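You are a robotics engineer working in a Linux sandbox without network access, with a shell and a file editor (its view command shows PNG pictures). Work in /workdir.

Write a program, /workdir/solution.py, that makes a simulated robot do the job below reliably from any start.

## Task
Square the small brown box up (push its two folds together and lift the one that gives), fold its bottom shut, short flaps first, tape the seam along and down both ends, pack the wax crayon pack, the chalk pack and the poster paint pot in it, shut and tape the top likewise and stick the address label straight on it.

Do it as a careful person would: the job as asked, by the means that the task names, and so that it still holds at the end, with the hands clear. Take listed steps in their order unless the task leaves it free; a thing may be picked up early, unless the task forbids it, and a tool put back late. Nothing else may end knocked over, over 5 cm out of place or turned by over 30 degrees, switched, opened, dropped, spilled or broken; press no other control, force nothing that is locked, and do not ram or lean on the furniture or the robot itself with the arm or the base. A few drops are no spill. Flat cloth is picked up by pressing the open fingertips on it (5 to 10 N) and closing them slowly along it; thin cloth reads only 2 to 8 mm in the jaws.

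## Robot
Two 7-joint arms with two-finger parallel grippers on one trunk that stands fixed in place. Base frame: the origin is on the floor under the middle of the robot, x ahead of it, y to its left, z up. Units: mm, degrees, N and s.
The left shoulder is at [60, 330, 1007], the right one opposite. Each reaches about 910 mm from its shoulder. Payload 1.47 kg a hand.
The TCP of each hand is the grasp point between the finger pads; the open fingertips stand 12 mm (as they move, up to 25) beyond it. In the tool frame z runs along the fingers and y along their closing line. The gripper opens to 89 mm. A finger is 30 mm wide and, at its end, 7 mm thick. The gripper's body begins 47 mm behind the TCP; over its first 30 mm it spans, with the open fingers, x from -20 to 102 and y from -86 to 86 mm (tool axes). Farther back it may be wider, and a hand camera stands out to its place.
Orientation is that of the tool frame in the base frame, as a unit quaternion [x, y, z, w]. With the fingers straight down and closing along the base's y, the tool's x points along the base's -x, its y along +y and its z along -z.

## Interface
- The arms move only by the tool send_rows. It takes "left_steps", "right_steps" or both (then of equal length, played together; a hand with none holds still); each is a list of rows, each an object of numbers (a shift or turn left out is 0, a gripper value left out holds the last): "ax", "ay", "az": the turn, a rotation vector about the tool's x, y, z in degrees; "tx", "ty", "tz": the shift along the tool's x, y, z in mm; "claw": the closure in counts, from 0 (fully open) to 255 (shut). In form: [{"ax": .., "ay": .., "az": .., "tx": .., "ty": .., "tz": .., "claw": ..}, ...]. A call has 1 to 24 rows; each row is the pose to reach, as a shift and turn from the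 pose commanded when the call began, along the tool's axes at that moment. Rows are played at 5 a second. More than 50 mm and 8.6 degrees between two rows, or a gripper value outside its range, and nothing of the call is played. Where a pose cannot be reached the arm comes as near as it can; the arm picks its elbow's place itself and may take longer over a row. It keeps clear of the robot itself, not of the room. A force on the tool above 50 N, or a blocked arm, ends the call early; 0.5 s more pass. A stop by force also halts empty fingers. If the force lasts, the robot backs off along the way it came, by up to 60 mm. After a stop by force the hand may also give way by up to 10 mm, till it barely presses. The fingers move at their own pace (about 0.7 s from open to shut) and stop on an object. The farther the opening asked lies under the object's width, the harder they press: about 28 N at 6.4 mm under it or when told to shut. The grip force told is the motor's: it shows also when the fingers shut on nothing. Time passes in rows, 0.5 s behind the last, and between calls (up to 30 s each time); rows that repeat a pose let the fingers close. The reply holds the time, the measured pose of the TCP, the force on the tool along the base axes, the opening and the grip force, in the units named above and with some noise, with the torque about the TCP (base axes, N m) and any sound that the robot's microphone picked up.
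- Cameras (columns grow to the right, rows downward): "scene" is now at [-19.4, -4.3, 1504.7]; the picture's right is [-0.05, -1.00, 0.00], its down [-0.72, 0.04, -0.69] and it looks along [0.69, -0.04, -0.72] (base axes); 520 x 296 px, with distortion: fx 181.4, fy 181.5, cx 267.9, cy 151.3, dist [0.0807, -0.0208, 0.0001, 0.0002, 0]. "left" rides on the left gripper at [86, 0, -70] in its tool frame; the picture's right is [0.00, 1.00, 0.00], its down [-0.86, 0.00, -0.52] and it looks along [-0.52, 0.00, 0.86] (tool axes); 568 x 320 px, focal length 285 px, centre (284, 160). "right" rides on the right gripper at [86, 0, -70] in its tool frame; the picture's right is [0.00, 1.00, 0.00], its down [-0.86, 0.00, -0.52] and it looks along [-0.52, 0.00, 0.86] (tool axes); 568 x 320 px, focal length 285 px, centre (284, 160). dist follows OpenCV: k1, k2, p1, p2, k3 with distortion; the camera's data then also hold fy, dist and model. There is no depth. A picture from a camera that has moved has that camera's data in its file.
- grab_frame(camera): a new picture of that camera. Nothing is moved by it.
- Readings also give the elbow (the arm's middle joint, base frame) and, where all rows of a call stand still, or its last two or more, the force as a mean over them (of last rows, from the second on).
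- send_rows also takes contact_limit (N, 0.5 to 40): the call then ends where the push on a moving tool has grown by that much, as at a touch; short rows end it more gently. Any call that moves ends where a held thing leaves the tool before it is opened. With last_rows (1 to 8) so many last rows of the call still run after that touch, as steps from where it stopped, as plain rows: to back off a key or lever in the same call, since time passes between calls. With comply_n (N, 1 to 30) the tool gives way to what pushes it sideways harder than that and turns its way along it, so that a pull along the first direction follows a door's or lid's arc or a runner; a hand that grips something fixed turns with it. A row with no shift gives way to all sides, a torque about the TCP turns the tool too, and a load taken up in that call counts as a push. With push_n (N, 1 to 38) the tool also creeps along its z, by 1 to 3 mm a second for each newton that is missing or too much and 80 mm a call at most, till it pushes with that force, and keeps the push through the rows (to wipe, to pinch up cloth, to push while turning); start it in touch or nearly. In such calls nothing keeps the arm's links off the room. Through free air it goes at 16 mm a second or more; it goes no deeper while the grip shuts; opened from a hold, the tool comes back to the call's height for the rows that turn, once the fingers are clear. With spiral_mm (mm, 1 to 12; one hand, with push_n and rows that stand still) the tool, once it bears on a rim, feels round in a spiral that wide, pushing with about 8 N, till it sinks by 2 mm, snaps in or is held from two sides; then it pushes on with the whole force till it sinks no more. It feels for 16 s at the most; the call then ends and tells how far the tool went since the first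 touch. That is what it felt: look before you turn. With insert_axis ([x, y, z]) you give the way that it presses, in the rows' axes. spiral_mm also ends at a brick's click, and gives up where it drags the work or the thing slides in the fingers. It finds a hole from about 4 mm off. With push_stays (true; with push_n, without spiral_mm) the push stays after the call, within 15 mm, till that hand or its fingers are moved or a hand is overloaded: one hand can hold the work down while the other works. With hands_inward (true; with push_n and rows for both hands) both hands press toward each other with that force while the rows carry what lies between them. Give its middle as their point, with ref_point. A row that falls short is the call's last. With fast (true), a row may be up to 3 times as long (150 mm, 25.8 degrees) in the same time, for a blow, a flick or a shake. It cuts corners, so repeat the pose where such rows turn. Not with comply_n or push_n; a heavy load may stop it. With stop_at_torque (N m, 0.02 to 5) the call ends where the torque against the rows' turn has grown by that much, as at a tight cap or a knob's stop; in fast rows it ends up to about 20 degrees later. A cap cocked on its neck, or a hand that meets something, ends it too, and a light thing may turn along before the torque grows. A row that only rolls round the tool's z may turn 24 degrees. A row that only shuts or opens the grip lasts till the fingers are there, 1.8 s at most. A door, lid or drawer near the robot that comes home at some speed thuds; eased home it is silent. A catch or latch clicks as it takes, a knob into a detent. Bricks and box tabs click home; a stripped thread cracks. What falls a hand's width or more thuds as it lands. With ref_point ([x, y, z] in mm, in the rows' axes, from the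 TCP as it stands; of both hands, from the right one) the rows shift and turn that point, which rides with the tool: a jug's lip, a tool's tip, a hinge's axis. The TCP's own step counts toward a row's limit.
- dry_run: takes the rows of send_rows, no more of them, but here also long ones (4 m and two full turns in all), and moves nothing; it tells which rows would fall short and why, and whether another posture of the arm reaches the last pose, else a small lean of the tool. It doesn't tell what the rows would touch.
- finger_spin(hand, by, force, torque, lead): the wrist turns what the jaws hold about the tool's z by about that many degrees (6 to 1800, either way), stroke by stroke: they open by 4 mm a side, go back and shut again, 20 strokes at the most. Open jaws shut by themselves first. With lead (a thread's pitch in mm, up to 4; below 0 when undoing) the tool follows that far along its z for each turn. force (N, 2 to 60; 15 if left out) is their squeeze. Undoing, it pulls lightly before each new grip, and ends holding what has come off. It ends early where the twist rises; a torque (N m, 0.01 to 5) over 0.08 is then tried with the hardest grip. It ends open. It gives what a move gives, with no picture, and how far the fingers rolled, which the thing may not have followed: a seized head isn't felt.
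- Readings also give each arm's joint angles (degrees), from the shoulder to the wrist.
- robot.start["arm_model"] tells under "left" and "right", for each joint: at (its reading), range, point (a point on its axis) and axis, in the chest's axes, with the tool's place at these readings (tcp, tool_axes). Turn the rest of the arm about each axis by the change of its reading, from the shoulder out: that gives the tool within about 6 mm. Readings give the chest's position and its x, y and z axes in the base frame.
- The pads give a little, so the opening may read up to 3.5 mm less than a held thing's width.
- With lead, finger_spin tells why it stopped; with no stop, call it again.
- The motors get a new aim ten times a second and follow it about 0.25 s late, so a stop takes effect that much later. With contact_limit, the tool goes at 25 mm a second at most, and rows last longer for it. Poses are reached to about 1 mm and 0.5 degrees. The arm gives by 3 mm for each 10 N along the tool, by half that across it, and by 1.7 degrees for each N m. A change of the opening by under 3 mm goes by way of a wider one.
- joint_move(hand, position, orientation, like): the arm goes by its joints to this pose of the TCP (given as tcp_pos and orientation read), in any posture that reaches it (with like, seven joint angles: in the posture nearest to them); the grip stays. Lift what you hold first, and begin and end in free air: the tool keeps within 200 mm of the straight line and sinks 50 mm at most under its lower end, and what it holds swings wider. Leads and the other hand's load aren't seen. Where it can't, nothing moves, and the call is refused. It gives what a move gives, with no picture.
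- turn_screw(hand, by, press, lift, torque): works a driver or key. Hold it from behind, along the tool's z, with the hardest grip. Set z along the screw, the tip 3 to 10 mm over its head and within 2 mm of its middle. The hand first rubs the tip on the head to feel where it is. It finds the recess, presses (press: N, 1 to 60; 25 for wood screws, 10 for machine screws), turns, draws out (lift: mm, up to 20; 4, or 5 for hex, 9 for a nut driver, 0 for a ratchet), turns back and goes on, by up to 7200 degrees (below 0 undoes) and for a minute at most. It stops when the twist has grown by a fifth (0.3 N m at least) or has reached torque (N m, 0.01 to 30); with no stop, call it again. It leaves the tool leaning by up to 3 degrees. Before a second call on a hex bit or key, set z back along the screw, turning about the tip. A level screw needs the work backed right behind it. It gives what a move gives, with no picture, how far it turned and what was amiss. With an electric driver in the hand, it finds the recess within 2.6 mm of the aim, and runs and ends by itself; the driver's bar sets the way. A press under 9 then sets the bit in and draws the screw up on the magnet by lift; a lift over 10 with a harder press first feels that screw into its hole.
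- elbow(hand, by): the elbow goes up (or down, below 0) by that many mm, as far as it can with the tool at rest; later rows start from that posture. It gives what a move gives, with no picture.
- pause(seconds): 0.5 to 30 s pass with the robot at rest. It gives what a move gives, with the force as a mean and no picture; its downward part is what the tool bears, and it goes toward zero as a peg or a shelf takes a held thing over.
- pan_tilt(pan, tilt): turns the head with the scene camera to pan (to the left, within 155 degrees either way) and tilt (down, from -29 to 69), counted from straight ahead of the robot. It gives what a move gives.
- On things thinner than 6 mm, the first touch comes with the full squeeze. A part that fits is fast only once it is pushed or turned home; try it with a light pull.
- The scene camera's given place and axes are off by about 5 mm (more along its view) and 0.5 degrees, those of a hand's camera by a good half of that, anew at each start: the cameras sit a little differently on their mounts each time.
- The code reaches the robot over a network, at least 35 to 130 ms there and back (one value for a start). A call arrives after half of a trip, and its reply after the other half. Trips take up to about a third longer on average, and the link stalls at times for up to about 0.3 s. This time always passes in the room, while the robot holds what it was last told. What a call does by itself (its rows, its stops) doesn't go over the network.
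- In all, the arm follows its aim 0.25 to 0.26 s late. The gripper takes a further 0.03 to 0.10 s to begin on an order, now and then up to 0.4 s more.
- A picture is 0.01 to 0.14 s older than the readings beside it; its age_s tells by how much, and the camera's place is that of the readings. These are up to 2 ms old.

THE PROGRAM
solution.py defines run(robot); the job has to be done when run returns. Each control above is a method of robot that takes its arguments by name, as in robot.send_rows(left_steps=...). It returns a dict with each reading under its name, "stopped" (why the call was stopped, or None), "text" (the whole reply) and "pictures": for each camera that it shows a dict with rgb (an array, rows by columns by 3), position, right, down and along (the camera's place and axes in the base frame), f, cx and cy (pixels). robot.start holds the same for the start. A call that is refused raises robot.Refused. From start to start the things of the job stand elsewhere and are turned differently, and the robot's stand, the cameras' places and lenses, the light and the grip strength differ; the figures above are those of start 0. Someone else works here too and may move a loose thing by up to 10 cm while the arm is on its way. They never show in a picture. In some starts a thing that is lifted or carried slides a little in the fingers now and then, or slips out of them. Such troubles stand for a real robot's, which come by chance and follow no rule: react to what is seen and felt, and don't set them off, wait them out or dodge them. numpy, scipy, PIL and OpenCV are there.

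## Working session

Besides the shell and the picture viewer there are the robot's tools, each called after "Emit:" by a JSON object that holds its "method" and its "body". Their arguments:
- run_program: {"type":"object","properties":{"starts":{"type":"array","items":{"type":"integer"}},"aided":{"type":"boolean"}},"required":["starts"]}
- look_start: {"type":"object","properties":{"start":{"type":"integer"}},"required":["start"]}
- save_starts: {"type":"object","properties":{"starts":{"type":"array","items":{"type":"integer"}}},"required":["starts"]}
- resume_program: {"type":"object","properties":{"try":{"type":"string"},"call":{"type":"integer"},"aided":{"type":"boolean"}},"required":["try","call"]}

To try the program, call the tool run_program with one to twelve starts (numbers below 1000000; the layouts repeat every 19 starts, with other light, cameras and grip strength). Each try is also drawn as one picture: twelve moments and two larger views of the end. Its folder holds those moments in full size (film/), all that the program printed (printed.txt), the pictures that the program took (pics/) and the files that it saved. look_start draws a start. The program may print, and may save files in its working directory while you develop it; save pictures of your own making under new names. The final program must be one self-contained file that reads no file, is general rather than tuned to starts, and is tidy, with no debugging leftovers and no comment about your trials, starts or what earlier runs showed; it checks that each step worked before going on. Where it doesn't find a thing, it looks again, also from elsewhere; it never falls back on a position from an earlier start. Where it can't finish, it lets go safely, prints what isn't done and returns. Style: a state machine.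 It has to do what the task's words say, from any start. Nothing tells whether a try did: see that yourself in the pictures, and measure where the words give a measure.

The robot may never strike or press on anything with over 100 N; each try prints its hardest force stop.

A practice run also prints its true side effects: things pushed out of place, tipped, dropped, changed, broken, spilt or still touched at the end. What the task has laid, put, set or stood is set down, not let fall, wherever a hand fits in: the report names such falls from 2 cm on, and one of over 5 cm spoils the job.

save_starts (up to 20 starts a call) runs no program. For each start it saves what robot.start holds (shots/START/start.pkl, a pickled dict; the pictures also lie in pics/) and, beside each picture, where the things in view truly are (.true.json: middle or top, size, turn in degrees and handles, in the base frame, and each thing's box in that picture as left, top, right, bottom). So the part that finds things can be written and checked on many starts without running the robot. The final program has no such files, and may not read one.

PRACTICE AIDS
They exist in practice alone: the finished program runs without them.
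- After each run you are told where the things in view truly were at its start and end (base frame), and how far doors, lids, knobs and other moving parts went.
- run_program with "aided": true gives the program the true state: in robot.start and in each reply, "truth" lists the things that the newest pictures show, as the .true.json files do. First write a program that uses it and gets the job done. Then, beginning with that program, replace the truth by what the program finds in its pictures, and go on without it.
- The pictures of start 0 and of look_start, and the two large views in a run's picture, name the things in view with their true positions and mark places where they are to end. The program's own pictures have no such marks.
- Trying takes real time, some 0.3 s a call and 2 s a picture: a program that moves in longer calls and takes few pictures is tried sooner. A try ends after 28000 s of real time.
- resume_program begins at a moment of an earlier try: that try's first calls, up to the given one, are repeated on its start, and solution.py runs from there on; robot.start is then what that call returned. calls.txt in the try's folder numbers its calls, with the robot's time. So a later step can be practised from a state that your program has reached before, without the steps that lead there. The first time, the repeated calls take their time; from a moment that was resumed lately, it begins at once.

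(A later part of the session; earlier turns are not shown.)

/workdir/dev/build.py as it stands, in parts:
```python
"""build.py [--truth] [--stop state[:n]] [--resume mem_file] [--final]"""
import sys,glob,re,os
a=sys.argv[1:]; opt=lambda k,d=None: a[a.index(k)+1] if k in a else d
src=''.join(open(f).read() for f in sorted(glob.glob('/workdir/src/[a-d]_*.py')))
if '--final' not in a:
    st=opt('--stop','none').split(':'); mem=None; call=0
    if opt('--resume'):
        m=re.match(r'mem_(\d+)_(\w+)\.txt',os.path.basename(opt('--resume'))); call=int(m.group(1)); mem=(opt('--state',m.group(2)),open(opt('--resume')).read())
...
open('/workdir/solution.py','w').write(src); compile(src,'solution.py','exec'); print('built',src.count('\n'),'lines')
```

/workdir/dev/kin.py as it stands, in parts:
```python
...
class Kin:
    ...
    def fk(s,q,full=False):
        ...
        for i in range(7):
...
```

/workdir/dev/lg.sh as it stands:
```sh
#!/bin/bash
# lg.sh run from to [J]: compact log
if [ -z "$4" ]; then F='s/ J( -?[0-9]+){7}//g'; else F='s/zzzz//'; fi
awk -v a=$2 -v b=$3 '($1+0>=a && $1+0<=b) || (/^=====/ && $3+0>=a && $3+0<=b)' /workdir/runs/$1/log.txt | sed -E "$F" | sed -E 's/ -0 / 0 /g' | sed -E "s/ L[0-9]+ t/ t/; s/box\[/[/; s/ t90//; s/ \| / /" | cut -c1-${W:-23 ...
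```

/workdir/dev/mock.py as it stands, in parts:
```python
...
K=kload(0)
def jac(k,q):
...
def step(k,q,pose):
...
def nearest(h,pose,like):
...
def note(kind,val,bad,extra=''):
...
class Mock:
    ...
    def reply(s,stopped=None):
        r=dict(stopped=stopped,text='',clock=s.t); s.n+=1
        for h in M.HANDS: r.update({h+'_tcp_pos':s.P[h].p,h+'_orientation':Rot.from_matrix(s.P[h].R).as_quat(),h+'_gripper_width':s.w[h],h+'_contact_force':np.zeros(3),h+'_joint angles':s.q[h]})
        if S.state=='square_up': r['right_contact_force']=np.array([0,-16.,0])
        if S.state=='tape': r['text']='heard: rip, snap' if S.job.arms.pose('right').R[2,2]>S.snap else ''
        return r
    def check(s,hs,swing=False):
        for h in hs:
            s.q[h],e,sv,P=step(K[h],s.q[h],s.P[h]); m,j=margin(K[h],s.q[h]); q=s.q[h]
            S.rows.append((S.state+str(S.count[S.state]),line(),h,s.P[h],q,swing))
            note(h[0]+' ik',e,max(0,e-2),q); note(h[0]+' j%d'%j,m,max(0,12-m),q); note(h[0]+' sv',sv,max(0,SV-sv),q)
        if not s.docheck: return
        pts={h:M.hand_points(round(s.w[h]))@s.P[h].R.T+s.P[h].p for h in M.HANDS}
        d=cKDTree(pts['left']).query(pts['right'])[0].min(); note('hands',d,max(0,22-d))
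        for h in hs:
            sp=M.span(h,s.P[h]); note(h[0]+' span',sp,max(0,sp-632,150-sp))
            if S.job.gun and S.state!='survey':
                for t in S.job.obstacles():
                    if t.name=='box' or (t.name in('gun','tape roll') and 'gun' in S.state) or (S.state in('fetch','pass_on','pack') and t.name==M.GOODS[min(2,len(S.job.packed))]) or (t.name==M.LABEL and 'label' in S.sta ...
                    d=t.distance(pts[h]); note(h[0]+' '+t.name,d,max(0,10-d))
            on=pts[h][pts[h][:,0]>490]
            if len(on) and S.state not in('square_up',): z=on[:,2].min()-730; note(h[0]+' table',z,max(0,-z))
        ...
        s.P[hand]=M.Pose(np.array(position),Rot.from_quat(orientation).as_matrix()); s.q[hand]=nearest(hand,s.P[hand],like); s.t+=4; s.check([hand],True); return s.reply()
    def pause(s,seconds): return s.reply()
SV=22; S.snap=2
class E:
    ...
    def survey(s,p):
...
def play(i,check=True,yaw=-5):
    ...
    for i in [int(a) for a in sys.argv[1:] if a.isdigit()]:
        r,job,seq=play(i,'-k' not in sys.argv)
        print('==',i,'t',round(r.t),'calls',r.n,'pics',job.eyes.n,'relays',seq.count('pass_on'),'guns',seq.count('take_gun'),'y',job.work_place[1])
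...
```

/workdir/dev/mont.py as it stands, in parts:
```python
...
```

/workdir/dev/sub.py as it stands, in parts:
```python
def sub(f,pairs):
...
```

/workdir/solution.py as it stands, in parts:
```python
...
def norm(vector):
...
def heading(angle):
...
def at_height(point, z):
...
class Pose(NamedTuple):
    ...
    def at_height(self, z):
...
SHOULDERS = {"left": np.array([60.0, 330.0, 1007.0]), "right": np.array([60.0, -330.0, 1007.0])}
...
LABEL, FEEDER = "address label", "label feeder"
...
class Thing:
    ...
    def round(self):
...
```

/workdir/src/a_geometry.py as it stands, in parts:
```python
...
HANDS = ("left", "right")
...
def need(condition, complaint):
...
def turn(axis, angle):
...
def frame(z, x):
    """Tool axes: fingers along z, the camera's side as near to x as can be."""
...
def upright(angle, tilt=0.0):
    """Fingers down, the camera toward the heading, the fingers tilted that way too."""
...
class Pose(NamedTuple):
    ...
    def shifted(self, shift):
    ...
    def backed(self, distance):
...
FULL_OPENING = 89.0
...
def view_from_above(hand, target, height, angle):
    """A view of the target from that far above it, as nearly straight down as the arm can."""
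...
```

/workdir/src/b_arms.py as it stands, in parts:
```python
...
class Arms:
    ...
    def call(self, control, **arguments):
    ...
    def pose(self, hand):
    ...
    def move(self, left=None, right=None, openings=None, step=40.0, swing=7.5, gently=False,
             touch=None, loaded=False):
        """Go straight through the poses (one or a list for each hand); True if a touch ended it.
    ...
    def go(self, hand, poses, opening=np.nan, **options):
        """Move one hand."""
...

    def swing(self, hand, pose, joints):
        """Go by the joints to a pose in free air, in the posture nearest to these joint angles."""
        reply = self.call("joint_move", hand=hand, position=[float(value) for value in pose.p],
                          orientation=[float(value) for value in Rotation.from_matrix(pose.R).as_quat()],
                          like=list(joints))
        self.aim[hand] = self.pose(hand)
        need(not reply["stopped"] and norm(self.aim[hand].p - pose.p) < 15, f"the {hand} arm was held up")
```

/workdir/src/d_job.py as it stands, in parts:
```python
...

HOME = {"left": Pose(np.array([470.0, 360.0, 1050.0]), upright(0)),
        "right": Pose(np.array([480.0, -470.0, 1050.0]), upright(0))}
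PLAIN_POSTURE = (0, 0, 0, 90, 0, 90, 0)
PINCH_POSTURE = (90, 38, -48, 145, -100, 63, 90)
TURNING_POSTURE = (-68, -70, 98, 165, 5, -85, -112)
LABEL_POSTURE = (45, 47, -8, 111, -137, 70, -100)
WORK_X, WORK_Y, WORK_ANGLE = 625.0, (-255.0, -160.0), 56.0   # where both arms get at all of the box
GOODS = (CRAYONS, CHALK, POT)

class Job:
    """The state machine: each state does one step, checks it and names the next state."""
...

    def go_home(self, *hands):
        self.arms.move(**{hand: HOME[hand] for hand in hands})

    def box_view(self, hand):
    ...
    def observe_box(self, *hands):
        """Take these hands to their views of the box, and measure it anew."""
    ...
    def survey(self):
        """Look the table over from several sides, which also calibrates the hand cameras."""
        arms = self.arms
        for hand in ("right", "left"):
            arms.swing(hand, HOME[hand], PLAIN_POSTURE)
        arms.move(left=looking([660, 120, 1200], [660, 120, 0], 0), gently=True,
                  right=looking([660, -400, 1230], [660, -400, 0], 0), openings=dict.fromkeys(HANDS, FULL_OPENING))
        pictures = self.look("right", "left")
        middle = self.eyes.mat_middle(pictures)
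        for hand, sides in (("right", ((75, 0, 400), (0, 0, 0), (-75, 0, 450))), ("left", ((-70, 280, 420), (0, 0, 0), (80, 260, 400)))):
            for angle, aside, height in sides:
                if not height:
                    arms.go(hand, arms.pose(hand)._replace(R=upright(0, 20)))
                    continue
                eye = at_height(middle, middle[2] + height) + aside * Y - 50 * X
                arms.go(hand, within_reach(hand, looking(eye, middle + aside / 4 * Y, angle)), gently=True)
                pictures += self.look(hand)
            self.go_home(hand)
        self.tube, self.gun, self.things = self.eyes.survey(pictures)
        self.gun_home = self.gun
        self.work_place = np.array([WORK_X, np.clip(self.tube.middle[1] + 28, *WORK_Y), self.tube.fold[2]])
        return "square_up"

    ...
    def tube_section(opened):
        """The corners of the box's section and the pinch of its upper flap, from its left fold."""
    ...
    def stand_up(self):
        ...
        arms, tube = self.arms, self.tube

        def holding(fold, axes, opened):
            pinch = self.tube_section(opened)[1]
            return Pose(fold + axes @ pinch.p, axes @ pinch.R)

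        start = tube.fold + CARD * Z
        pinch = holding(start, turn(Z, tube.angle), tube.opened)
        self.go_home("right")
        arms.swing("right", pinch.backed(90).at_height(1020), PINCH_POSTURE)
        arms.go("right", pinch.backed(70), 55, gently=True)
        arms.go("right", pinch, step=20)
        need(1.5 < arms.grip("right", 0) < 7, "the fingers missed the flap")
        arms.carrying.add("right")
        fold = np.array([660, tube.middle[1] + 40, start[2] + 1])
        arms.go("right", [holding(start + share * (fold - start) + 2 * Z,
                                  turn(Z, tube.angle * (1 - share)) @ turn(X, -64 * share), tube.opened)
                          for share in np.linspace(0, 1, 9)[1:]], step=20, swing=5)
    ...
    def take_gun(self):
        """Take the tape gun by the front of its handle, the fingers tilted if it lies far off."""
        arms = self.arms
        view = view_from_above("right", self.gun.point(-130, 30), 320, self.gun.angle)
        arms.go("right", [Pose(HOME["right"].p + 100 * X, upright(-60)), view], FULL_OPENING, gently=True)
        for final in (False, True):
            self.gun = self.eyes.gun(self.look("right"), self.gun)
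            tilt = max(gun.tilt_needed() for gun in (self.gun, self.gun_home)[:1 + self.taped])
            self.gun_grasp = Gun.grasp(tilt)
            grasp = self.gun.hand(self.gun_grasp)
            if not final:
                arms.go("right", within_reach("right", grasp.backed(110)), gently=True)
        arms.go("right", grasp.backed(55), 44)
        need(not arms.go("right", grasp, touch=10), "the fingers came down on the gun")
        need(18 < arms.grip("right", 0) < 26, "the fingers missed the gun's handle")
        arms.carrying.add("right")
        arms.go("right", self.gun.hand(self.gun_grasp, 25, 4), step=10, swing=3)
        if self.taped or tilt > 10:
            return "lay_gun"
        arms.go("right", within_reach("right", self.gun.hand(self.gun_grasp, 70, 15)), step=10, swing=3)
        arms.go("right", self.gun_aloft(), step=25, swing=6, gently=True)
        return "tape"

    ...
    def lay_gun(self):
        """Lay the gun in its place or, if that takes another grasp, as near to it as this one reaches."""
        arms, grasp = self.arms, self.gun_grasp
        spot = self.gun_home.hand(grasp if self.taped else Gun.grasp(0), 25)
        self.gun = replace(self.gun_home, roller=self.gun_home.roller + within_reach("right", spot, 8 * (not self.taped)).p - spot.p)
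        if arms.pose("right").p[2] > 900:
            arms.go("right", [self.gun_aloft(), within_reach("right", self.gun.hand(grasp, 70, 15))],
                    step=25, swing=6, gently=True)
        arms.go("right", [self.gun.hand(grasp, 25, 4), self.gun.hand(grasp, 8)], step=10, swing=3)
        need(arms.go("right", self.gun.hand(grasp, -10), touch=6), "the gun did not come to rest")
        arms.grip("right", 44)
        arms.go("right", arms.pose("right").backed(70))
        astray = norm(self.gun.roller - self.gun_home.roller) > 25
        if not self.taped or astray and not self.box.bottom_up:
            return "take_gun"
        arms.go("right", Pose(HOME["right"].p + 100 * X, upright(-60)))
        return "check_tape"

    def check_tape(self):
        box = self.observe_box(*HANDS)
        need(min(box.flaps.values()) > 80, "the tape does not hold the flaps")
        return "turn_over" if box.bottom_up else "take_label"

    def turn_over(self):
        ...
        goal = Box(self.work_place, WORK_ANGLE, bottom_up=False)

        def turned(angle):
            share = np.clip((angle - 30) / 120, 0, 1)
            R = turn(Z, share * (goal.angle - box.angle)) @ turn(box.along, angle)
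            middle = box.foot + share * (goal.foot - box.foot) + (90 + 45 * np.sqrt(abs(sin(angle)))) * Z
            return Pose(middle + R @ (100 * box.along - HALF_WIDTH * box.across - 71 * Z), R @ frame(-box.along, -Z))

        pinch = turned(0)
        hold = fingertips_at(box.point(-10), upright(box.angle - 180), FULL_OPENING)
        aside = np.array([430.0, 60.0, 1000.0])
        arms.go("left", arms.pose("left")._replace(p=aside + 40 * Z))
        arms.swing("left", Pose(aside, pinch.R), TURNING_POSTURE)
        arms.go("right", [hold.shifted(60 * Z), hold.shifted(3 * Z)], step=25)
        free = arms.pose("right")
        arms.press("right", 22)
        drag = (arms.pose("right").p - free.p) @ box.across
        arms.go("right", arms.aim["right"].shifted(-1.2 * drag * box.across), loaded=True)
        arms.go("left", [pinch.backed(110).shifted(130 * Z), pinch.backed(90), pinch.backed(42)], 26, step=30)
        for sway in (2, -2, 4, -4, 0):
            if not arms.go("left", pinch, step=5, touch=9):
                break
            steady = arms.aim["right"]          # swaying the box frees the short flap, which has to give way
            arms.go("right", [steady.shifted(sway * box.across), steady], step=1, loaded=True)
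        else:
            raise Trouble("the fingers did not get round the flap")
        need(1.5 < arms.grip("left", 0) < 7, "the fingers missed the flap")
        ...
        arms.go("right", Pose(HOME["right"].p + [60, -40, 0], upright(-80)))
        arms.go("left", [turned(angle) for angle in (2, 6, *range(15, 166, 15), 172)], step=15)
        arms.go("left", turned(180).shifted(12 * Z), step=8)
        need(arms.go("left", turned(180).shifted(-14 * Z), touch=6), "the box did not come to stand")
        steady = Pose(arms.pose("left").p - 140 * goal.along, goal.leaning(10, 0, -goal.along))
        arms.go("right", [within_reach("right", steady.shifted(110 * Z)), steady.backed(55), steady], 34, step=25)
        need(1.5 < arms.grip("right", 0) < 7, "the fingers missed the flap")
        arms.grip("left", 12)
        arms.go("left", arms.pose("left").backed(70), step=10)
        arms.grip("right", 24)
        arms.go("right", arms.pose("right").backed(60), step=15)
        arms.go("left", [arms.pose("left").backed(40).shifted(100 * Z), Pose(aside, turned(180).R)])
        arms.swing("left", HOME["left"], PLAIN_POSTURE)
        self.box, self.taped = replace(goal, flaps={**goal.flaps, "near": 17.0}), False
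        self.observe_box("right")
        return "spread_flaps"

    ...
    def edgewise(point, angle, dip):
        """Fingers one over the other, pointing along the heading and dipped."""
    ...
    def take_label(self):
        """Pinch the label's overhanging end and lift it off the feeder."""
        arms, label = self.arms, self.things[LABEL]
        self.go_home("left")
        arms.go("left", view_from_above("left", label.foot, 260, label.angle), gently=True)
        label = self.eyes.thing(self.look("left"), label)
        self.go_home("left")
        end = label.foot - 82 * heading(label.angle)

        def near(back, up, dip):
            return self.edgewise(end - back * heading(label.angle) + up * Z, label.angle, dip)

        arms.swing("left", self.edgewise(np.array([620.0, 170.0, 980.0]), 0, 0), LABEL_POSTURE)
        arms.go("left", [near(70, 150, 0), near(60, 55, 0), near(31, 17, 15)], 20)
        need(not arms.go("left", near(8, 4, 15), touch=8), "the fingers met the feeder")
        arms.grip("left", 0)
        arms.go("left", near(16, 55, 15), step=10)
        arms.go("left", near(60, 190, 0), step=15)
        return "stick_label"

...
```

```bash
cd /workdir; cat dev/sub.py; cat > /tmp/e.py <<'E'
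from sub import sub
sub('src/d_job.py',[
('''HOME = {"left": Pose(np.array([470.0, 360.0, 1050.0]), upright(0)),
        "right": Pose(np.array([480.0, -470.0, 1050.0]), upright(0))}
PLAIN_POSTURE = (0, 0, 0, 90, 0, 90, 0)
PINCH_POSTURE = (90, 38, -48, 145, -100, 63, 90)
TURNING_POSTURE = (-68, -70, 98, 165, 5, -85, -112)
LABEL_POSTURE = (45, 47, -8, 111, -137, 70, -100)
WORK_X, WORK_Y, WORK_ANGLE = 625.0, (-255.0, -160.0), 56.0   # where both arms get at all of the box
''','''HOME = {"left": Pose(np.array([590.0, 330.0, 1060.0]), upright(0)),
        "right": Pose(np.array([480.0, -470.0, 1070.0]), upright(0))}
LEVEL = Pose(np.array([700.0, 330.0, 1000.0]), upright(0, 80))    # here the left wrist is bent upward
BY_THE_GUN = Pose(np.array([580.0, -470.0, 1060.0]), upright(-60))
PLAIN_POSTURE = (0, 0, 0, 90, 0, 90, 0)
WINGED_POSTURE = (-40, 14, 43, 89, -9, 81, 3)
PINCH_POSTURE = (45, -5, 0, 148, -96, 85, 52)
GUN_POSTURE = (15, 15, -40, 90, 10, 80, 40)
LABEL_POSTURE = (60, 39, -35, 136, 31, -70, 103)
WORK_X, WORK_Y, WORK_ANGLE = 625.0, (-255.0, -190.0), 57.0   # where both arms get at all of the box
'''),
('''    def go_home(self, *hands):
        self.arms.move(**{hand: HOME[hand] for hand in hands})
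''','''    def go_home(self, hand, by_way_of=()):
        """Take the hand to its rest, and undo the elbow's drift."""
        self.arms.go(hand, [*by_way_of, HOME[hand]])
        self.arms.swing(hand, HOME[hand], PLAIN_POSTURE)
'''),
('''        self.go_home("right")
        arms.swing("right", pinch.backed(90)''','''        arms.go("right", HOME["right"])
        arms.swing("right", pinch.backed(90)'''),
('''        arms = self.arms
        box = self.observe_box(*HANDS)

        def pushing''','''        arms = self.arms
        self.go_home("left")
        arms.swing("left", HOME["left"], WINGED_POSTURE)
        arms.lower_elbow("left", 1190)          # or the wrist would lock straight at the near end
        box = self.observe_box(*HANDS)

        def pushing'''),
('''        arms.go("right", [Pose(HOME["right"].p + 100 * X, upright(-60)), view], FULL_OPENING, gently=True)
''','''        arms.go("right", BY_THE_GUN, FULL_OPENING)
        arms.swing("right", BY_THE_GUN, GUN_POSTURE)
        arms.go("right", view, gently=True)
'''),
('if self.taped or tilt > 10:','if self.taped or tilt:'),
('''> 25
        if not self.taped''','''> 30
        if not self.taped'''),
('''        arms.go("right", Pose(HOME["right"].p + 100 * X, upright(-60)))
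        return "check_tape"''','''        arms.go("right", BY_THE_GUN)
        return "check_tape"'''),
('''"the tape does not hold the flaps")
''','''"the tape does not hold the flaps")
        self.go_home("left")
'''),
('R @ frame(-box.along, -Z))','R @ frame(-box.along, Z))'),
('''        pinch = turned(0)
''','''        def clear_of(pose):
            return Pose(pose.backed(80).p + 110 * Z, turn(box.across, 25) @ pose.R)

        pinch = turned(0)
'''),
('''        aside = np.array([430.0, 60.0, 1000.0])
        arms.go("left", arms.pose("left")._replace(p=aside + 40 * Z))
        arms.swing("left", Pose(aside, pinch.R), TURNING_POSTURE)
''','''        aside = Pose(np.array([540.0, 40.0, 1000.0]), upright(-35, 80))
        arms.go("left", [LEVEL, aside, clear_of(pinch)], 26)
'''),
('''[pinch.backed(110).shifted(130 * Z), pinch.backed(90), pinch.backed(42)], 26, step=30)''','''[pinch.backed(65), pinch.backed(42)], step=25)'''),
('''        arms.go("left", arms.pose("left").backed(70), step=10)
''','''        arms.go("left", arms.pose("left").backed(55), step=10)
'''),
('''        arms.go("left", [arms.pose("left").backed(40).shifted(100 * Z), Pose(aside, turned(180).R)])
        arms.swing("left", HOME["left"], PLAIN_POSTURE)
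''','''        self.go_home("left", [clear_of(turned(180)), Pose(aside.p + [20, 80, 30], aside.R @ turn(Z, -90)), LEVEL])
'''),
('''        self.go_home("left")
        arms.go("left", view_from_above("left", label.foot''','''        arms.go("left", view_from_above("left", label.foot'''),
('''        arms.swing("left", self.edgewise(np.array([620.0, 170.0, 980.0]), 0, 0), LABEL_POSTURE)
''','''        ready = self.edgewise(np.array([620.0, 170.0, 980.0]), 0, 0)
        arms.go("left", [LEVEL, ready])
        arms.swing("left", ready, LABEL_POSTURE)
'''),
])
sub('src/b_arms.py',[('''    def swing(self''','''    def lower_elbow(self, hand, height):
        self.call("elbow", hand=hand, by=float(height - self.readings[hand + "_elbow"][2]))
        need(self.readings[hand + "_elbow"][2] < height + 25, f"the {hand} elbow did not come down")

    def swing(self''')])
sub('dev/mock.py',[("h+'_joint angles':s.q[h]})","h+'_joint angles':s.q[h],h+'_elbow':K[h].fk(s.q[h],True)[2][3]})"),
("    def pause(","""    def elbow(s,hand,by):
        k=K[hand]; q=s.q[hand]; z=lambda q:k.fk(q,True)[2][3][2]; goal=z(q)+by
        for _ in range(200):
            if abs(z(q)-goal)<2: break
            v=np.linalg.svd(jac(k,q)[2])[2][-1]; q=step(k,q+v*2*np.sign((z(q+v)-z(q))*(goal-z(q))),s.P[hand])[0]
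        s.q[hand]=q; s.t+=3; return s.reply()
    def pause("""),
("note(h[0]+' sv',sv,max(0,SV-sv),q)","note(h[0]+' sv',sv,max(0,SV-sv)*(abs(q[4])+abs(q[0])>8),q)"),
("r,job,seq=play(i,'-k' not in sys.argv)","r,job,seq=play(i,'-k' not in sys.argv,(-1,-4,-8)[i%3])"),
("max(0,12-m)","max(0,7-m)")])
E
dev/py /tmp/e.py; (dev/py dev/mock.py 0 1 2 3 4 5 6 7 8 9 -k > /tmp/m1.txt &  dev/py dev/mock.py 10 11 12 13 14 15 16 17 18 -k > /tmp/m2.txt; wait); cat /tmp/m1.txt /tmp/m2.txt
```

```text
def sub(f,pairs):
    s=open(f).read()
    for a,b in pairs:
        assert s.count(a)==1,(s.count(a),a)
        s=s.replace(a,b)
    open(f,'w').write(s)
== 0 t 815 calls 344 pics 39 relays 2 guns 2 y -234.81730376948684
   turn_over1 l sv 17 L900 [-35.   7.  41. 133.  24. -19. -24.]
== 1 t 839 calls 349 pics 40 relays 1 guns 3 y -255.0
   turn_over1 l sv 17 L900 [-37.   8.  44. 133.  26. -19. -26.]
   pass_on1 l sv 13 L1013 [ 18.  28.  11. 108. -91.  -3.  80.]
   take_label1 l ik 39 L1069 [ 51.  89.  -8.  30.  97. -53.  29.]
   take_label1 l sv 4 L1069 [ 51.  89.  -8.  30.  97. -53.  29.]
   stick_label1 l ik 16 L1080 [ 57.  76. -10.  38.  90. -67.  26.]
   stick_label1 l sv 4 L1080 [ 56.  79.  -8.  30.  90. -67.  21.]
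== 2 t 878 calls 371 pics 43 relays 2 guns 4 y -230.7146023568809
   turn_over1 l j6 4 L878 [ 50.  80.  13.  99.  11. -91. -12.]
   turn_over1 l sv 17 L900 [-39.   8.  46. 133.  29. -19. -29.]
   pass_on1 l sv 6 L1013 [ 12.  29.  14. 109. -88.  -8.  70.]
== 3 t 853 calls 357 pics 40 relays 3 guns 2 y -235.98857713672936
   turn_over1 l sv 17 L900 [-35.   7.  41. 133.  24. -19. -24.]
== 4 t 847 calls 348 pics 39 relays 2 guns 2 y -255.0
   turn_over1 l sv 17 L900 [-37.   8.  44. 133.  26. -19. -26.]
== 5 t 856 calls 359 pics 41 relays 2 guns 3 y -230.60360721173197
   turn_over1 l j6 4 L878 [ 50.  80.  13.  99.  11. -91. -12.]
   turn_over1 l sv 17 L900 [-39.   8.  46. 133.  29. -19. -29.]
== 6 t 887 calls 379 pics 44 relays 3 guns 4 y -255.0
   tape1 r j4 7 L813 [ -5. -33.  24. 174. 138.  71. -37.]
   turn_over1 l sv 17 L900 [-35.   7.  41. 133.  24. -19. -24.]
== 7 t 891 calls 380 pics 44 relays 3 guns 4 y -237.86058147591564
   turn_over1 l j6 7 L878 [ 55.  81.  12.  93.  20. -88. -13.]
   turn_over1 l sv 17 L900 [-37.   8.  44. 133.  26. -19. -26.]
== 8 t 868 calls 368 pics 43 relays 2 guns 4 y -244.07662554463536
   turn_over1 l j6 6 L878 [ 51.  80.  13.  96.  12. -89. -13.]
   turn_over1 l sv 17 L900 [-39.   8.  47. 133.  29. -19. -29.]
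== 9 t 861 calls 359 pics 42 relays 1 guns 4 y -255.0
   turn_over1 l sv 17 L900 [-35.   7.  41. 133.  24. -19. -24.]
== 10 t 830 calls 345 pics 39 relays 2 guns 2 y -232.0
   turn_over1 l j6 6 L878 [ 55.  81.  12.  94.  19. -89. -13.]
   turn_over1 l sv 17 L900 [-37.   8.  44. 133.  26. -19. -26.]
== 11 t 803 calls 333 pics 38 relays 1 guns 2 y -255.0
   turn_over1 l sv 17 L900 [-39.   8.  47. 133.  29. -19. -29.]
== 12 t 813 calls 343 pics 39 relays 2 guns 2 y -190.0
   turn_over1 l j6 2 L878 [ 54.  79.  11.  99.  22. -93. -11.]
   turn_over1 l sv 17 L900 [-35.   7.  41. 133.  24. -19. -24.]
== 13 t 842 calls 354 pics 40 relays 3 guns 2 y -248.95431202643215
   turn_over1 l sv 17 L900 [-37.   8.  44. 133.  26. -19. -26.]
== 14 t 797 calls 334 pics 38 relays 1 guns 2 y -255.0
   turn_over1 l sv 17 L900 [-39.   8.  47. 133.  29. -19. -29.]
== 15 t 838 calls 355 pics 40 relays 3 guns 2 y -190.0
   turn_over1 l j6 2 L878 [ 54.  79.  11.  99.  22. -93. -11.]
   turn_over1 l sv 17 L900 [-35.   7.  41. 133.  24. -19. -24.]
== 16 t 793 calls 333 pics 38 relays 1 guns 2 y -232.0
   turn_over1 l j6 6 L878 [ 55.  81.  12.  94.  19. -89. -13.]
   turn_over1 l sv 17 L900 [-37.   8.  44. 133.  26. -19. -26.]
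== 17 t 828 calls 347 pics 40 relays 1 guns 3 y -255.0
   stand_up1 r j4 3 L637 [  34.  -42.   -7.  178. -117.   71.   49.]
   stand_up1 r sv 17 L661 [  8. -14. -11. 136. -86.   1. -50.]
   turn_over1 l sv 17 L900 [-39.   8.  47. 133.  29. -19. -29.]
== 18 t 843 calls 355 pics 40 relays 3 guns 2 y -255.0
   turn_over1 l sv 17 L900 [-35.   7.  41. 133.  24. -19. -24.]
```

```bash
cd /workdir; cat > /tmp/e.py <<'E'
from sub import sub
sub('src/d_job.py',[
('pinch.backed(65), pinch.backed(42)','pinch.backed(55), pinch.backed(42)'),
('''        arms.go("right", HOME["right"])
        arms.swing("right", pinch.backed(90).at_height(1020), PINCH_POSTURE)
''','''        arms.go("right", HOME["right"])
        arms.swing("right", Pose(np.array([520.0, -220.0, 1020.0]), self.tube_section(0)[1].R), PINCH_POSTURE)
'''),('PINCH_POSTURE = (45, -5, 0, 148, -96, 85, 52)','PINCH_POSTURE = (45, 0, 0, 143, -100, 80, 52)')])
E
dev/py /tmp/e.py; dev/py dev/build.py --truth; sed -n '1064,1072p' solution.py; dev/py dev/mock.py 17 9 15 1 -k; cat > /tmp/a.py <<'E'
from scan import *
from sol import *
print(nearest('right',Pose(np.array([520.0, -220.0, 1020.0]), Job.tube_section(0)[1].R),PINCH_POSTURE), nearest('right',BY_THE_GUN,GUN_POSTURE), nearest('left',HOME['left'],WINGED_POSTURE))
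for i in range(19):
    l=E(i).survey(0)[2][LABEL]; end=l.foot-82*heading(l.angle)
    print(i,round(l.angle),[round(norm(Job.edgewise(end-b*heading(l.angle)+u*Z,l.angle,d).backed(247).p-SHOULDERS['left'])) for b,u,d in ((70,150,0),(60,55,0),(8,4,15),(16,55,15))],end='; ')
E
dev/py /tmp/a.py
```

```text
built 1219 lines
        ready = self.edgewise(np.array([620.0, 170.0, 980.0]), 0, 0)
        arms.go("left", [LEVEL, ready])
        arms.swing("left", ready, LABEL_POSTURE)
        arms.go("left", [near(70, 150, 0), near(60, 55, 0), near(31, 17, 15)], 20)
        need(not arms.go("left", near(8, 4, 15), touch=8), "the fingers met the feeder")
        arms.grip("left", 0)
        arms.go("left", near(16, 55, 15), step=10)
        arms.go("left", near(60, 190, 0), step=15)
        return "stick_label"
== 17 t 829 calls 347 pics 40 relays 1 guns 3 y -255.0
   stand_up1 r sv 17 L661 [  9. -14. -11. 136. -86.   1. -50.]
   turn_over1 l sv 17 L900 [-39.   8.  47. 133.  29. -19. -29.]
== 9 t 862 calls 359 pics 42 relays 1 guns 4 y -255.0
   turn_over1 l sv 17 L900 [-35.   7.  42. 133.  24. -19. -24.]
== 15 t 838 calls 355 pics 40 relays 3 guns 2 y -190.0
   turn_over1 l j6 4 L878 [ 54.  80.  11.  98.  21. -91. -11.]
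   turn_over1 l sv 17 L900 [-35.   7.  41. 133.  24. -19. -24.]
== 1 t 839 calls 349 pics 40 relays 1 guns 3 y -255.0
   turn_over1 l sv 17 L900 [-37.   8.  44. 133.  26. -19. -26.]
   pass_on1 l sv 13 L1013 [ 18.  28.  11. 108. -91.  -3.  80.]
   take_label1 l ik 39 L1069 [ 51.  89.  -8.  30.  97. -53.  29.]
   take_label1 l sv 4 L1069 [ 51.  89.  -8.  30.  97. -53.  29.]
   stick_label1 l ik 16 L1080 [ 57.  76. -10.  38.  90. -67.  26.]
   stick_label1 l sv 4 L1080 [ 56.  79.  -8.  30.  90. -67.  21.]
[  43.   -5.   -2.  147. -105.   79.   54.] [ 17.  15. -38.  87.   9.  82.  39.] [-38.  13.  44.  89.  -9.  81.   7.]
0 -2 [483, 510, 556, 540]; 1 18 [602, 621, 641, 629]; 2 -18 [463, 492, 547, 529]; 3 0 [473, 501, 546, 529]; 4 -1 [343, 376, 413, 393]; 5 10 [490, 515, 548, 532]; 6 12 [515, 538, 568, 553]; 7 -4 [493, 520, 569, 552]; 8 -2 [466, 494, 541, 523]; 9 -32 [490, 519, 573, 555]; 10 0 [453, 481, 523, 506]; 11 -13 [392, 425, 476, 457]; 12 6 [426, 454, 492, 475]; 13 -12 [446, 475, 528, 510]; 14 -4 [398, 428, 466, 448]; 15 11 [436, 464, 501, 484]; 16 0 [453, 481, 523, 506]; 17 -11 [500, 527, 576, 560]; 18 -20 [419, 451, 504, 485]; 
```

Emit:
{"method": "run_program", "body": {"starts": [0,5], "aided": true}}

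```text
start 0: the program ran to its end; ended at 507 s after 222 calls; force stops 0; side effects: parcel chalk is still touched; picture: runs/044_start0/film.png
truly, at the start (base frame, mm): small brown box middle [693.0, -188.0, 734.0], turned -94.0 degrees; wax crayon pack middle [578.0, 16.0, 741.0], turned -89.0 degrees; small brown box inside top [649.0, -185.0, 810.0], turned -94.0 degrees; chalk pack middle [627.0, 155.0, 748.0], turned 70.0 degrees; poster paint pot middle [742.0, 216.0, 758.0], turned -159.0 degrees; address label middle [848.0, 35.0, 805.0], turned -92.0 degrees; small brown box front bottom flap middle [605.0, -181.0, 734.0], turned to 0.0 degrees (shut 90.0, open 0.0); small brown box left bottom flap middle [611.0, -147.0, 740.0], turned to 0.0 degrees (shut 90.0, open 0.0); small brown box back bottom flap middle [593.0, -331.0, 743.0], turned to 0.0 degrees (shut 90.0, open 0.0); small brown box right bottom flap middle [594.0, -366.0, 736.0], turned to -0.0 degrees (shut 90.0, open 0.0); small brown box left wall middle [696.0, -153.0, 740.0], turned to 2.0 degrees (shut 90.0, open 0.0); small brown box back wall middle [682.0, -338.0, 743.0], turned to 178.0 degrees (shut 90.0, open 0.0); small brown box left top flap middle [781.0, -160.0, 740.0], turned to 0.0 degrees (shut 90.0, open 0.0); small brown box front top flap middle [782.0, -195.0, 734.0], turned to 0.0 degrees (shut 90.0, open 0.0); small brown box back top flap middle [770.0, -345.0, 743.0], turned to 0.0 degrees (shut 90.0, open 0.0)
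truly, at the end (base frame, mm): small brown box middle [669.0, -177.0, 784.0], turned -33.0 degrees; wax crayon pack middle [589.0, -232.0, 750.0], turned -93.0 degrees; small brown box inside top [628.0, -241.0, 740.0], turned -33.0 degrees; chalk pack middle [588.0, -229.0, 779.0], turned 87.0 degrees; poster paint pot middle [742.0, 216.0, 758.0], turned -159.0 degrees; address label middle [848.0, 35.0, 805.0], turned -92.0 degrees; small brown box back wall middle [590.0, -308.0, 784.0], turned to 91.6 degrees (shut 90.0, open 0.0); small brown box front bottom flap middle [649.0, -209.0, 734.0], turned to 90.0 degrees (shut 90.0, open 0.0); small brown box back bottom flap middle [610.0, -276.0, 734.0], turned to 90.0 degrees (shut 90.0, open 0.0); small brown box left bottom flap middle [568.0, -202.0, 737.0], turned to 89.7 degrees (shut 90.0, open 0.0); small brown box left wall middle [535.0, -182.0, 784.0], turned to 88.4 degrees (shut 90.0, open 0.0); small brown box left top flap middle [545.0, -188.0, 867.0], turned to 17.9 degrees (shut 90.0, open 0.0); small brown box front top flap middle [672.0, -172.0, 873.0], turned to -9.4 degrees (shut 90.0, open 0.0); small brown box back top flap middle [587.0, -313.0, 873.0], turned to -8.3 degrees (shut 90.0, open 0.0); small brown box right bottom flap middle [691.0, -283.0, 737.0], turned to 89.7 degrees (shut 90.0, open 0.0); small brown box right wall middle [723.0, -303.0, 784.0], turned to 88.4 degrees (shut 90.0, open 0.0)
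truly, parts that move: small brown box front bottom flap turns from 90 (shut) to 0 (open) degrees: 0 at the start, -0.5 to 90.4 on the way, 90 at the end; small brown box left bottom flap turns from 90 (shut) to 0 (open) degrees: 0 at the start, 0 to 98.9 on the way, 89.7 at the end; small brown box back bottom flap turns from 90 (shut) to 0 (open) degrees: 0 at the start, -1.9 to 90.4 on the way, 90 at the end; small brown box right bottom flap turns from 90 (shut) to 0 (open) degrees: -0 at the start, -0 to 97.1 on the way, 89.7 at the end; small brown box left wall turns from 90 (shut) to 0 (open) degrees: 2 at the start, 2 to 132.5 on the way, 88.4 at the end; small brown box back wall turns from 90 (shut) to 0 (open) degrees: 178 at the start, 47.5 to 178 on the way, 91.6 at the end; small brown box left top flap turns from 90 (shut) to 0 (open) degrees: 0 at the start, 0 to 35.9 on the way, 17.9 at the end; small brown box front top flap turns from 90 (shut) to 0 (open) degrees: 0 at the start, -25.3 to 1.9 on the way, -9.4 at the end
FAIL pack call 220 [1036] Trouble('the chalk pack did not go down into the box')

start 5: the program ran to its end; ended at 50 s after 27 calls; force stops 0; side effects: none; picture: runs/044_start5/film.png
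truly, at the start (base frame, mm): wax crayon pack middle [602.0, 27.0, 741.0], turned 25.0 degrees; small brown box inside top [676.0, -171.0, 810.0], turned -122.0 degrees; chalk pack middle [625.0, 203.0, 748.0], turned -165.0 degrees; poster paint pot middle [777.0, 191.0, 758.0], turned -68.0 degrees; address label middle [797.0, 54.0, 805.0], turned -80.0 degrees; small brown box back bottom flap middle [559.0, -275.0, 743.0], turned to 0.0 degrees (shut 90.0, open 0.0); small brown box front bottom flap middle [638.0, -148.0, 734.0], turned to 0.0 degrees (shut 90.0, open 0.0); small brown box left bottom flap middle [660.0, -120.0, 740.0], turned to 0.0 degrees (shut 90.0, open 0.0); small yellow t-shirt middle [731.0, 560.0, 737.0]; small brown box back wall middle [635.0, -322.0, 743.0], turned to 178.0 degrees (shut 90.0, open 0.0)
truly, at the end (base frame, mm): small brown box middle [714.0, -195.0, 734.0], turned -122.0 degrees; wax crayon pack middle [602.0, 27.0, 741.0], turned 25.0 degrees; small brown box inside top [676.0, -171.0, 810.0], turned -122.0 degrees; chalk pack middle [625.0, 203.0, 748.0], turned -165.0 degrees; small brown box left wall middle [732.0, -165.0, 740.0], turned to 2.0 degrees (shut 90.0, open 0.0); small brown box right wall middle [616.0, -352.0, 736.0], turned to 2.0 degrees (shut 90.0, open 0.0); small brown box left top flap middle [804.0, -210.0, 740.0], turned to 0.0 degrees (shut 90.0, open 0.0); small brown box right bottom flap middle [544.0, -307.0, 736.0], turned to -0.0 degrees (shut 90.0, open 0.0); small brown box left bottom flap middle [660.0, -120.0, 740.0], turned to 0.0 degrees (shut 90.0, open 0.0); small brown box back wall middle [635.0, -322.0, 743.0], turned to 178.0 degrees (shut 90.0, open 0.0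); small brown box right top flap middle [688.0, -397.0, 736.0], turned to -0.0 degrees (shut 90.0, open 0.0); label feeder middle [798.0, 54.0, 767.0], turned -80.0 degrees; small brown box front top flap middle [789.0, -241.0, 734.0], turned to 0.0 degrees (shut 90.0, open 0.0); small brown box back bottom flap middle [559.0, -275.0, 743.0], turned to 0.0 degrees (shut 90.0, open 0.0); small brown box front bottom flap middle [638.0, -148.0, 734.0], turned to 0.0 degrees (shut 90.0, open 0.0); small brown box back top flap middle [710.0, -369.0, 743.0], turned to 0.0 degrees (shut 90.0, open 0.0)
truly, parts that move: small brown box back bottom flap turns from 90 (shut) to 0 (open) degrees: 0 at the start, 0 to 0 on the way, 0 at the end; small brown box front bottom flap turns from 90 (shut) to 0 (open) degrees: 0 at the start, 0 to 0 on the way, 0 at the end; small brown box left bottom flap turns from 90 (shut) to 0 (open) degrees: 0 at the start, 0 to 0 on the way, 0 at the end; small brown box back wall turns from 90 (shut) to 0 (open) degrees: 178 at the start, 178 to 178 on the way, 178 at the end; small brown box back top flap turns from 90 (shut) to 0 (open) degrees: 0 at the start, 0 to 0 on the way, 0 at the end; small brown box left wall turns from 90 (shut) to 0 (open) degrees: 2 at the start, 2 to 2 on the way, 2 at the end; small brown box front top flap turns from 90 (shut) to 0 (open) degrees: 0 at the start, 0 to 0 on the way, 0 at the end; small brown box left top flap turns from 90 (shut) to 0 (open) degrees: 0 at the start, 0 to 0 on the way, 0 at the end
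FAIL square_up call 25 [575] Trouble('a finger came down on the box')
```

```bash
cd /workdir; W=220 dev/lg.sh 044_start5 17 30 J;  W=190 dev/lg.sh 044_start0 53 62 J; W=190 dev/lg.sh 044_start0 84 160 J | grep -v LOOK | awk 'NR%2==0'; W=150 dev/lg.sh 044_start0 176 222 | sed 's/ bb=.*rw=92//' | grep -E "^(18[0-9]|21[0-9]|22)"
```

```text
17 LOOK v017_survey_l 
18 t38 |l 588 330 1060 F 0 0 0 w89 J 15 11 -17 89 3 81 -2 
19 t39 |l 590 330 1060 F 0 -1 0 w89 J 4 10 -4 89 1 80 0 
===== square_up 19
20 t45 |l 779 -77 911 F 0 -0 0 w89 J 19 57 16 59 3 28 -14 |r 555 -432 932 F 0 0 0 w89 J -7 11 -1 108 -9 64 116 
21 t46 |l 782 -83 908 F -1 0 0 w89 J 19 58 16 57 3 28 -15 |r 556 -432 930 F -1 0 0 w89 J -7 12 -1 108 -9 64 118 
22 LOOK v022_square_up_r rw=2
23 LOOK v023_square_up_l [714 -195 734] y-122 t0 rw=2
24 t48 |l 790 -88 781 F 0 0 -1 w0 J 20 75 18 47 3 21 -20 |r 557 -432 781 F -1 0 0 w0 J -6 25 -3 116 -11 43 122 [714 -195 734] y-122 t0 rw=2
25 t49 |l 790 -89 768 F -1 1 0 w0 J 21 77 18 45 3 21 -19 [714 -195 734] y-122 t0 rw=2 TOUCH
26 LOOK v026_square_up_l [714 -195 734] y-122 t0 rw=2
27 LOOK v027_square_up_r [714 -195 734] y-122 t0 rw=2
53 t140 |r 615 -139 1031 F 0 -1 0 w40 J 47 10 -21 102 -27 55 -108 [564 -282 858] y-33
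54 t143 |r 439 -561 1079 F 0 1 0 w40 J 30 -46 -46 134 -49 58 -142 [564 -282 858] y-33
55 t148 |r 440 -560 1080 F 1 0 0 w40 J -54 -7 21 106 2 81 57 [564 -282 858] y-33
===== fold_short_flaps 55
56 t149 |l 590 330 1060 F 0 -0 0 w89 J 3 10 -4 89 1 80 0 [564 -282 858] y-33
57 t150 |l 590 330 1060 F -1 0 1 w89 J 3 10 -4 89 1 80 0 [564 -282 858] y-33
58 t151 |l 590 330 1060 F 0 0 0 w89 J -38 13 43 89 -9 81 7 [564 -282 858] y-33
59 t153 |l 590 330 1061 F 0 0 -1 w89 J -60 53 101 85 -53 101 33 [564 -282 858] y-33
60 t158 |l 441 -116 1037 F 0 -1 2 w89 J -38 40 101 134 -132 53 110 |r 563 -331 1122 F 0 0 1 w89 J -35 8 39 84 -5 90 126 [564 -282 858] y-33
61 LOOK v061_fold_short_flaps_l [564 -282 858] y-33 rw=74
62 LOOK v062_fold_short_flaps_r [564 -282 858] y-33 rw=74
85 t206 |l 535 -172 941 F 1 -1 2 w50 J -12 52 73 107 -119 41 87 |(r F 0 -2 8) [575 -292 858] y-35 bb=85 fb=86 lb=89 rb=90 rw=90
87 t208 |r 616 -233 988 F -1 1 0 w44 J -33 27 54 90 -22 75 61 |(l F 0 1 7) [574 -293 858] y-35 bb=85 fb=84 lb=89 rb=89 rw=90
===== take_gun 89
91 t218 |r 580 -469 1060 F 0 1 0 w89 J 17 15 -38 87 9 82 39 |(l F -1 1 7) [574 -293 858] y-35 bb=85 fb=84 rw=90
94 t224 |r 676 -566 870 F 0 -1 0 w89 J -5 46 -25 70 19 68 -36 |(l F -2 1 7) [574 -293 858] y-35 bb=85 fb=84 rw=90
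97 t227 |r 675 -565 758 F 0 0 1 w44 J -5 54 -24 74 23 56 -39 |(l F 0 0 7) [574 -293 858] y-35 bb=85 fb=84 rw=90
99 t230 |r 674 -564 785 F 0 -0 -4 w22 J -7 53 -23 71 24 62 -40 |(l F 0 1 8) [574 -293 858] y-35 bb=85 fb=84 rw=90
101 t235 |r 602 -451 1040 F 0 0 -4 w22 J -32 25 -6 93 66 97 -32 |(l F 0 0 7) [574 -293 858] y-35 bb=85 fb=84 rw=90
102 t241 |r 754 -327 1122 F 0 0 -4 w22 J -19 28 1 89 98 74 57 |(l F 0 -0 8) [574 -293 858] y-35 bb=85 fb=84 rw=90
104 t245 |r 783 -347 1017 F 1 0 -5 w22 J -21 42 2 82 98 76 69 |(l F 0 1 5) [574 -293 858] y-35 bb=82 fb=80 rw=90 TOUCH
106 t251 |r 736 -314 1103 F 1 0 -0 w22 J -20 25 4 96 98 74 64 |(l F 0 1 4) [568 -287 858] y-34 bb=84 fb=84 rw=88
108 t256 |r 657 -261 1101 F 0 -1 4 w22 J -19 9 6 118 103 72 56 [568 -287 858] y-34 bb=86 fb=86 rw=88 heard: rip, rip, rip
110 t260 |l 624 -150 961 F 0 0 0 w0 J -13 72 83 81 -64 45 66 |(r F 0 1 5) [568 -287 858] y-34 bb=86 fb=86 rw=88
112 t264 |l 627 -152 933 F -2 2 16 w0 J -13 74 81 82 -65 41 66 |(r F 1 0 5) [568 -288 858] y-34 bb=86 fb=86 rw=88
114 t273 |r 432 -103 1059 F 1 -1 2 w22 J -6 -34 20 164 130 64 -8 |(l F -1 2 17) [568 -288 858] y-34 bb=88 fb=88 rw=88 heard: rip, rip, rip
116 t281 |r 385 -70 996 F 1 1 5 w24 J -4 -34 32 172 147 68 -39 |(l F -2 2 17) [568 -288 858] y-34 bb=88 fb=88 rw=88
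118 t283 |r 388 -70 964 F -2 0 9 w29 J -8 -23 34 172 148 73 -50 |(l F -1 2 17) [568 -288 858] y-34 bb=88 fb=88 rw=88
120 t287 |r 416 -87 986 F -2 0 15 w32 J -10 -23 28 168 140 72 -33 |(l F 0 2 17) [568 -288 858] y-34 rw=88 heard: rip
122 t289 |r 438 -103 1012 F -3 1 19 w33 J -13 -24 25 165 133 71 -18 |(l F 1 2 16) [568 -287 858] y-34 rw=88 heard: rip
124 t291 |r 455 -114 1029 F -5 2 26 w33 J -14 -24 23 162 129 70 -8 |(l F -2 4 17) [569 -287 858] y-34 rw=88
126 t293 |r 472 -125 1044 F -4 2 31 w34 J -15 -22 20 158 125 71 0 |(l F -1 2 19) [569 -287 858] y-34 rw=88
128 t299 |r 631 -240 1119 F 0 0 -4 w22 J -18 2 7 122 102 70 53 |(l F -1 1 18) [568 -289 858] y-34 rw=88 heard: rip, snap
===== lay_gun 129
131 t310 |r 672 -563 830 F 1 1 -4 w22 J -18 54 -14 59 25 78 -41 [569 -285 858] y-34 rw=88
133 t313 |r 671 -565 760 F 0 0 -1 w22 J -8 52 -19 76 19 54 -37 [569 -285 858] y-34 rw=88 TOUCH
135 t315 |r 672 -567 828 F 0 0 -1 w44 J -8 48 -20 73 16 63 -35 [569 -285 858] y-34 rw=88
===== check_tape 136
140 t325 |l 589 332 1059 F 0 0 -1 w89 J -62 44 93 87 -43 95 28 [569 -285 858] y-34 rw=88
===== turn_over 141
143 t334 |l 426 -185 860 F 0 0 0 w25 J 57 42 15 119 44 -56 -24 [569 -285 858] y-34 rw=88
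145 t339 |r 625 -226 922 F -5 3 22 w89 J 34 25 -29 95 14 63 126 [571 -283 858] y-34 ft=-2 rw=88
147 t342 |l 453 -207 751 F 1 0 0 w25 J 62 83 6 85 29 -81 -11 |(r F -4 2 21) [570 -285 858] y-34 rw=88
149 t345 |l 485 -229 749 F -2 0 -1 w4 J 61 87 4 73 29 -74 -13 |(r F -2 1 21) [572 -287 858] y-33 lt=35 rw=88
151 t348 |r 538 -509 1074 F 0 1 0 w89 J 14 8 -37 92 5 82 56 [574 -287 860] y-34 t91 ft=1 lt=35 rw=88
153 t357 |l 575 -126 921 F 1 0 -1 w4 J 5 76 60 108 -3 -76 115 [672 -168 812] y-33 t99 ft=-1 lt=35 rw=88
155 t360 |l 584 -116 894 F 0 1 0 w4 J 3 81 61 106 -8 -76 122 [671 -174 785] y-33 ft=-1 lt=35 rw=88 TOUCH
157 t366 |r 700 -192 893 F 1 0 0 w4 J 27 36 -17 82 3 56 45 [671 -174 785] y-33 ft=-1 lt=35 rw=88
159 t368 |l 537 -86 894 F 1 0 -1 w12 J -1 80 61 118 -8 -84 121 [671 -174 785] y-33 lt=18 rw=88
180 t418 |r 602 17 871 F 0 -0 0 w89 [669 -177 784] y-33 bb=90 bt=-8 fb=90 ft=-9 lb=90 lt=18 rb=90
181 LOOK v181_fetch_r [669 -177 784] y-33 bb=90 fb=90 ft=-9 lb=90 lt=18
182 t419 |r 604 15 810 F 0 0 1 w77 [669 -177 784] y-33 bb=90 fb=90 ft=-9 lb=90 lt=18
183 t421 |r 601 16 762 F 1 1 0 w77 [669 -177 784] y-33 bb=90 fb=90 ft=-9 lb=90 lt=18
184 t423 |r 601 15 763 F 0 -0 0 w55 [669 -177 784] y-33 bb=90 fb=90 ft=-9 lb=90 lt=18
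185 t425 |r 603 17 840 F 0 0 -1 w55 [669 -177 784] y-33 bb=90 fb=90 ft=-9 lb=90 lt=18
186 t429 |r 634 -244 989 F 1 0 -0 w55 [669 -177 784] y-33 bb=90 fb=90 ft=-9 lb=90 lt=18
187 t430 |r 635 -245 967 F 0 -1 -1 w55 [669 -177 784] y-33 bb=90 fb=90 ft=-9 lb=90 lt=18
188 t439 |r 612 -233 773 F 1 0 0 w55 [669 -177 784] y-33 bb=90 fb=90 ft=-9 lb=90 lt=18 TOUCH
189 t440 |r 612 -232 773 F 1 0 0 w60 [669 -177 784] y-33 bb=90 fb=90 ft=-9 lb=90 lt=18
210 t479 |r 567 -338 1047 F 0 0 0 w89 [669 -177 784] y-33 bb=90 bt=-8 ft=-9 lb=90 lt=18 rb=90 rw=88
211 t484 |r 584 -4 981 F 1 0 0 w89 [669 -177 784] y-33 bb=90 bt=-8 fb=90 ft=-9 lb=90 lt=18
212 t487 |r 585 21 875 F 0 -0 -1 w89 [669 -177 784] y-33 bb=90 bt=-8 fb=90 ft=-9 lb=90 lt=18 rb=90
213 LOOK v213_fetch_r [669 -177 784] y-33 bb=90 fb=90 lb=90 lt=18
214 t488 |r 585 20 809 F 0 1 1 w70 [669 -177 784] y-33 bb=90 fb=90 lb=90 lt=18
215 t490 |r 584 20 763 F 0 -0 0 w70 [669 -177 784] y-33 bb=90 fb=90 lb=90 lt=18
216 t492 |r 584 20 763 F 0 -1 0 w48 [669 -177 784] y-33 bb=90 fb=90 lb=90 lt=18
217 t494 |r 584 18 844 F 0 0 -1 w48 [669 -177 784] y-33 bb=90 fb=90 lb=90 lt=18
218 t499 |r 635 -245 988 F 0 0 -1 w48 [669 -177 784] y-33 bb=90 fb=90 lb=90 lt=18
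219 t500 |r 633 -245 967 F -1 0 -1 w48 [669 -177 784] y-33 bb=90 fb=90 lb=90 lt=18
220 t507 |r 611 -230 810 F 0 -1 0 w48 [669 -177 784] y-33 bb=90 fb=90 lb=90 lt=18 TOUCH
221 LOOK v221_pack_l [669 -177 784] y-33 bb=90 fb=90 lb=90 lt=18
222 LOOK v222_pack_r [669 -177 784] y-33 bb=90 fb=90 ft=-9 lb=90 lt=18 rb=90
```

```bash
cd /workdir; ls runs/044_start0/v*.png | tail -12; dev/py dev/mont.py m.png 2 1 $(ls runs/044_start0/v*pack_r.png) runs/044_start0/film/11*.png runs/044_start5/v027*.png
```

```text
runs/044_start0/v093_take_gun_r.png
runs/044_start0/v095_take_gun_r.png
runs/044_start0/v138_check_tape_l.png
runs/044_start0/v139_check_tape_r.png
runs/044_start0/v166_turn_over_r.png
runs/044_start0/v176_spread_flaps_r.png
runs/044_start0/v181_fetch_r.png
runs/044_start0/v196_pack_r.png
runs/044_start0/v199_fetch_l.png
runs/044_start0/v213_fetch_r.png
runs/044_start0/v221_pack_l.png
runs/044_start0/v222_pack_r.png
```

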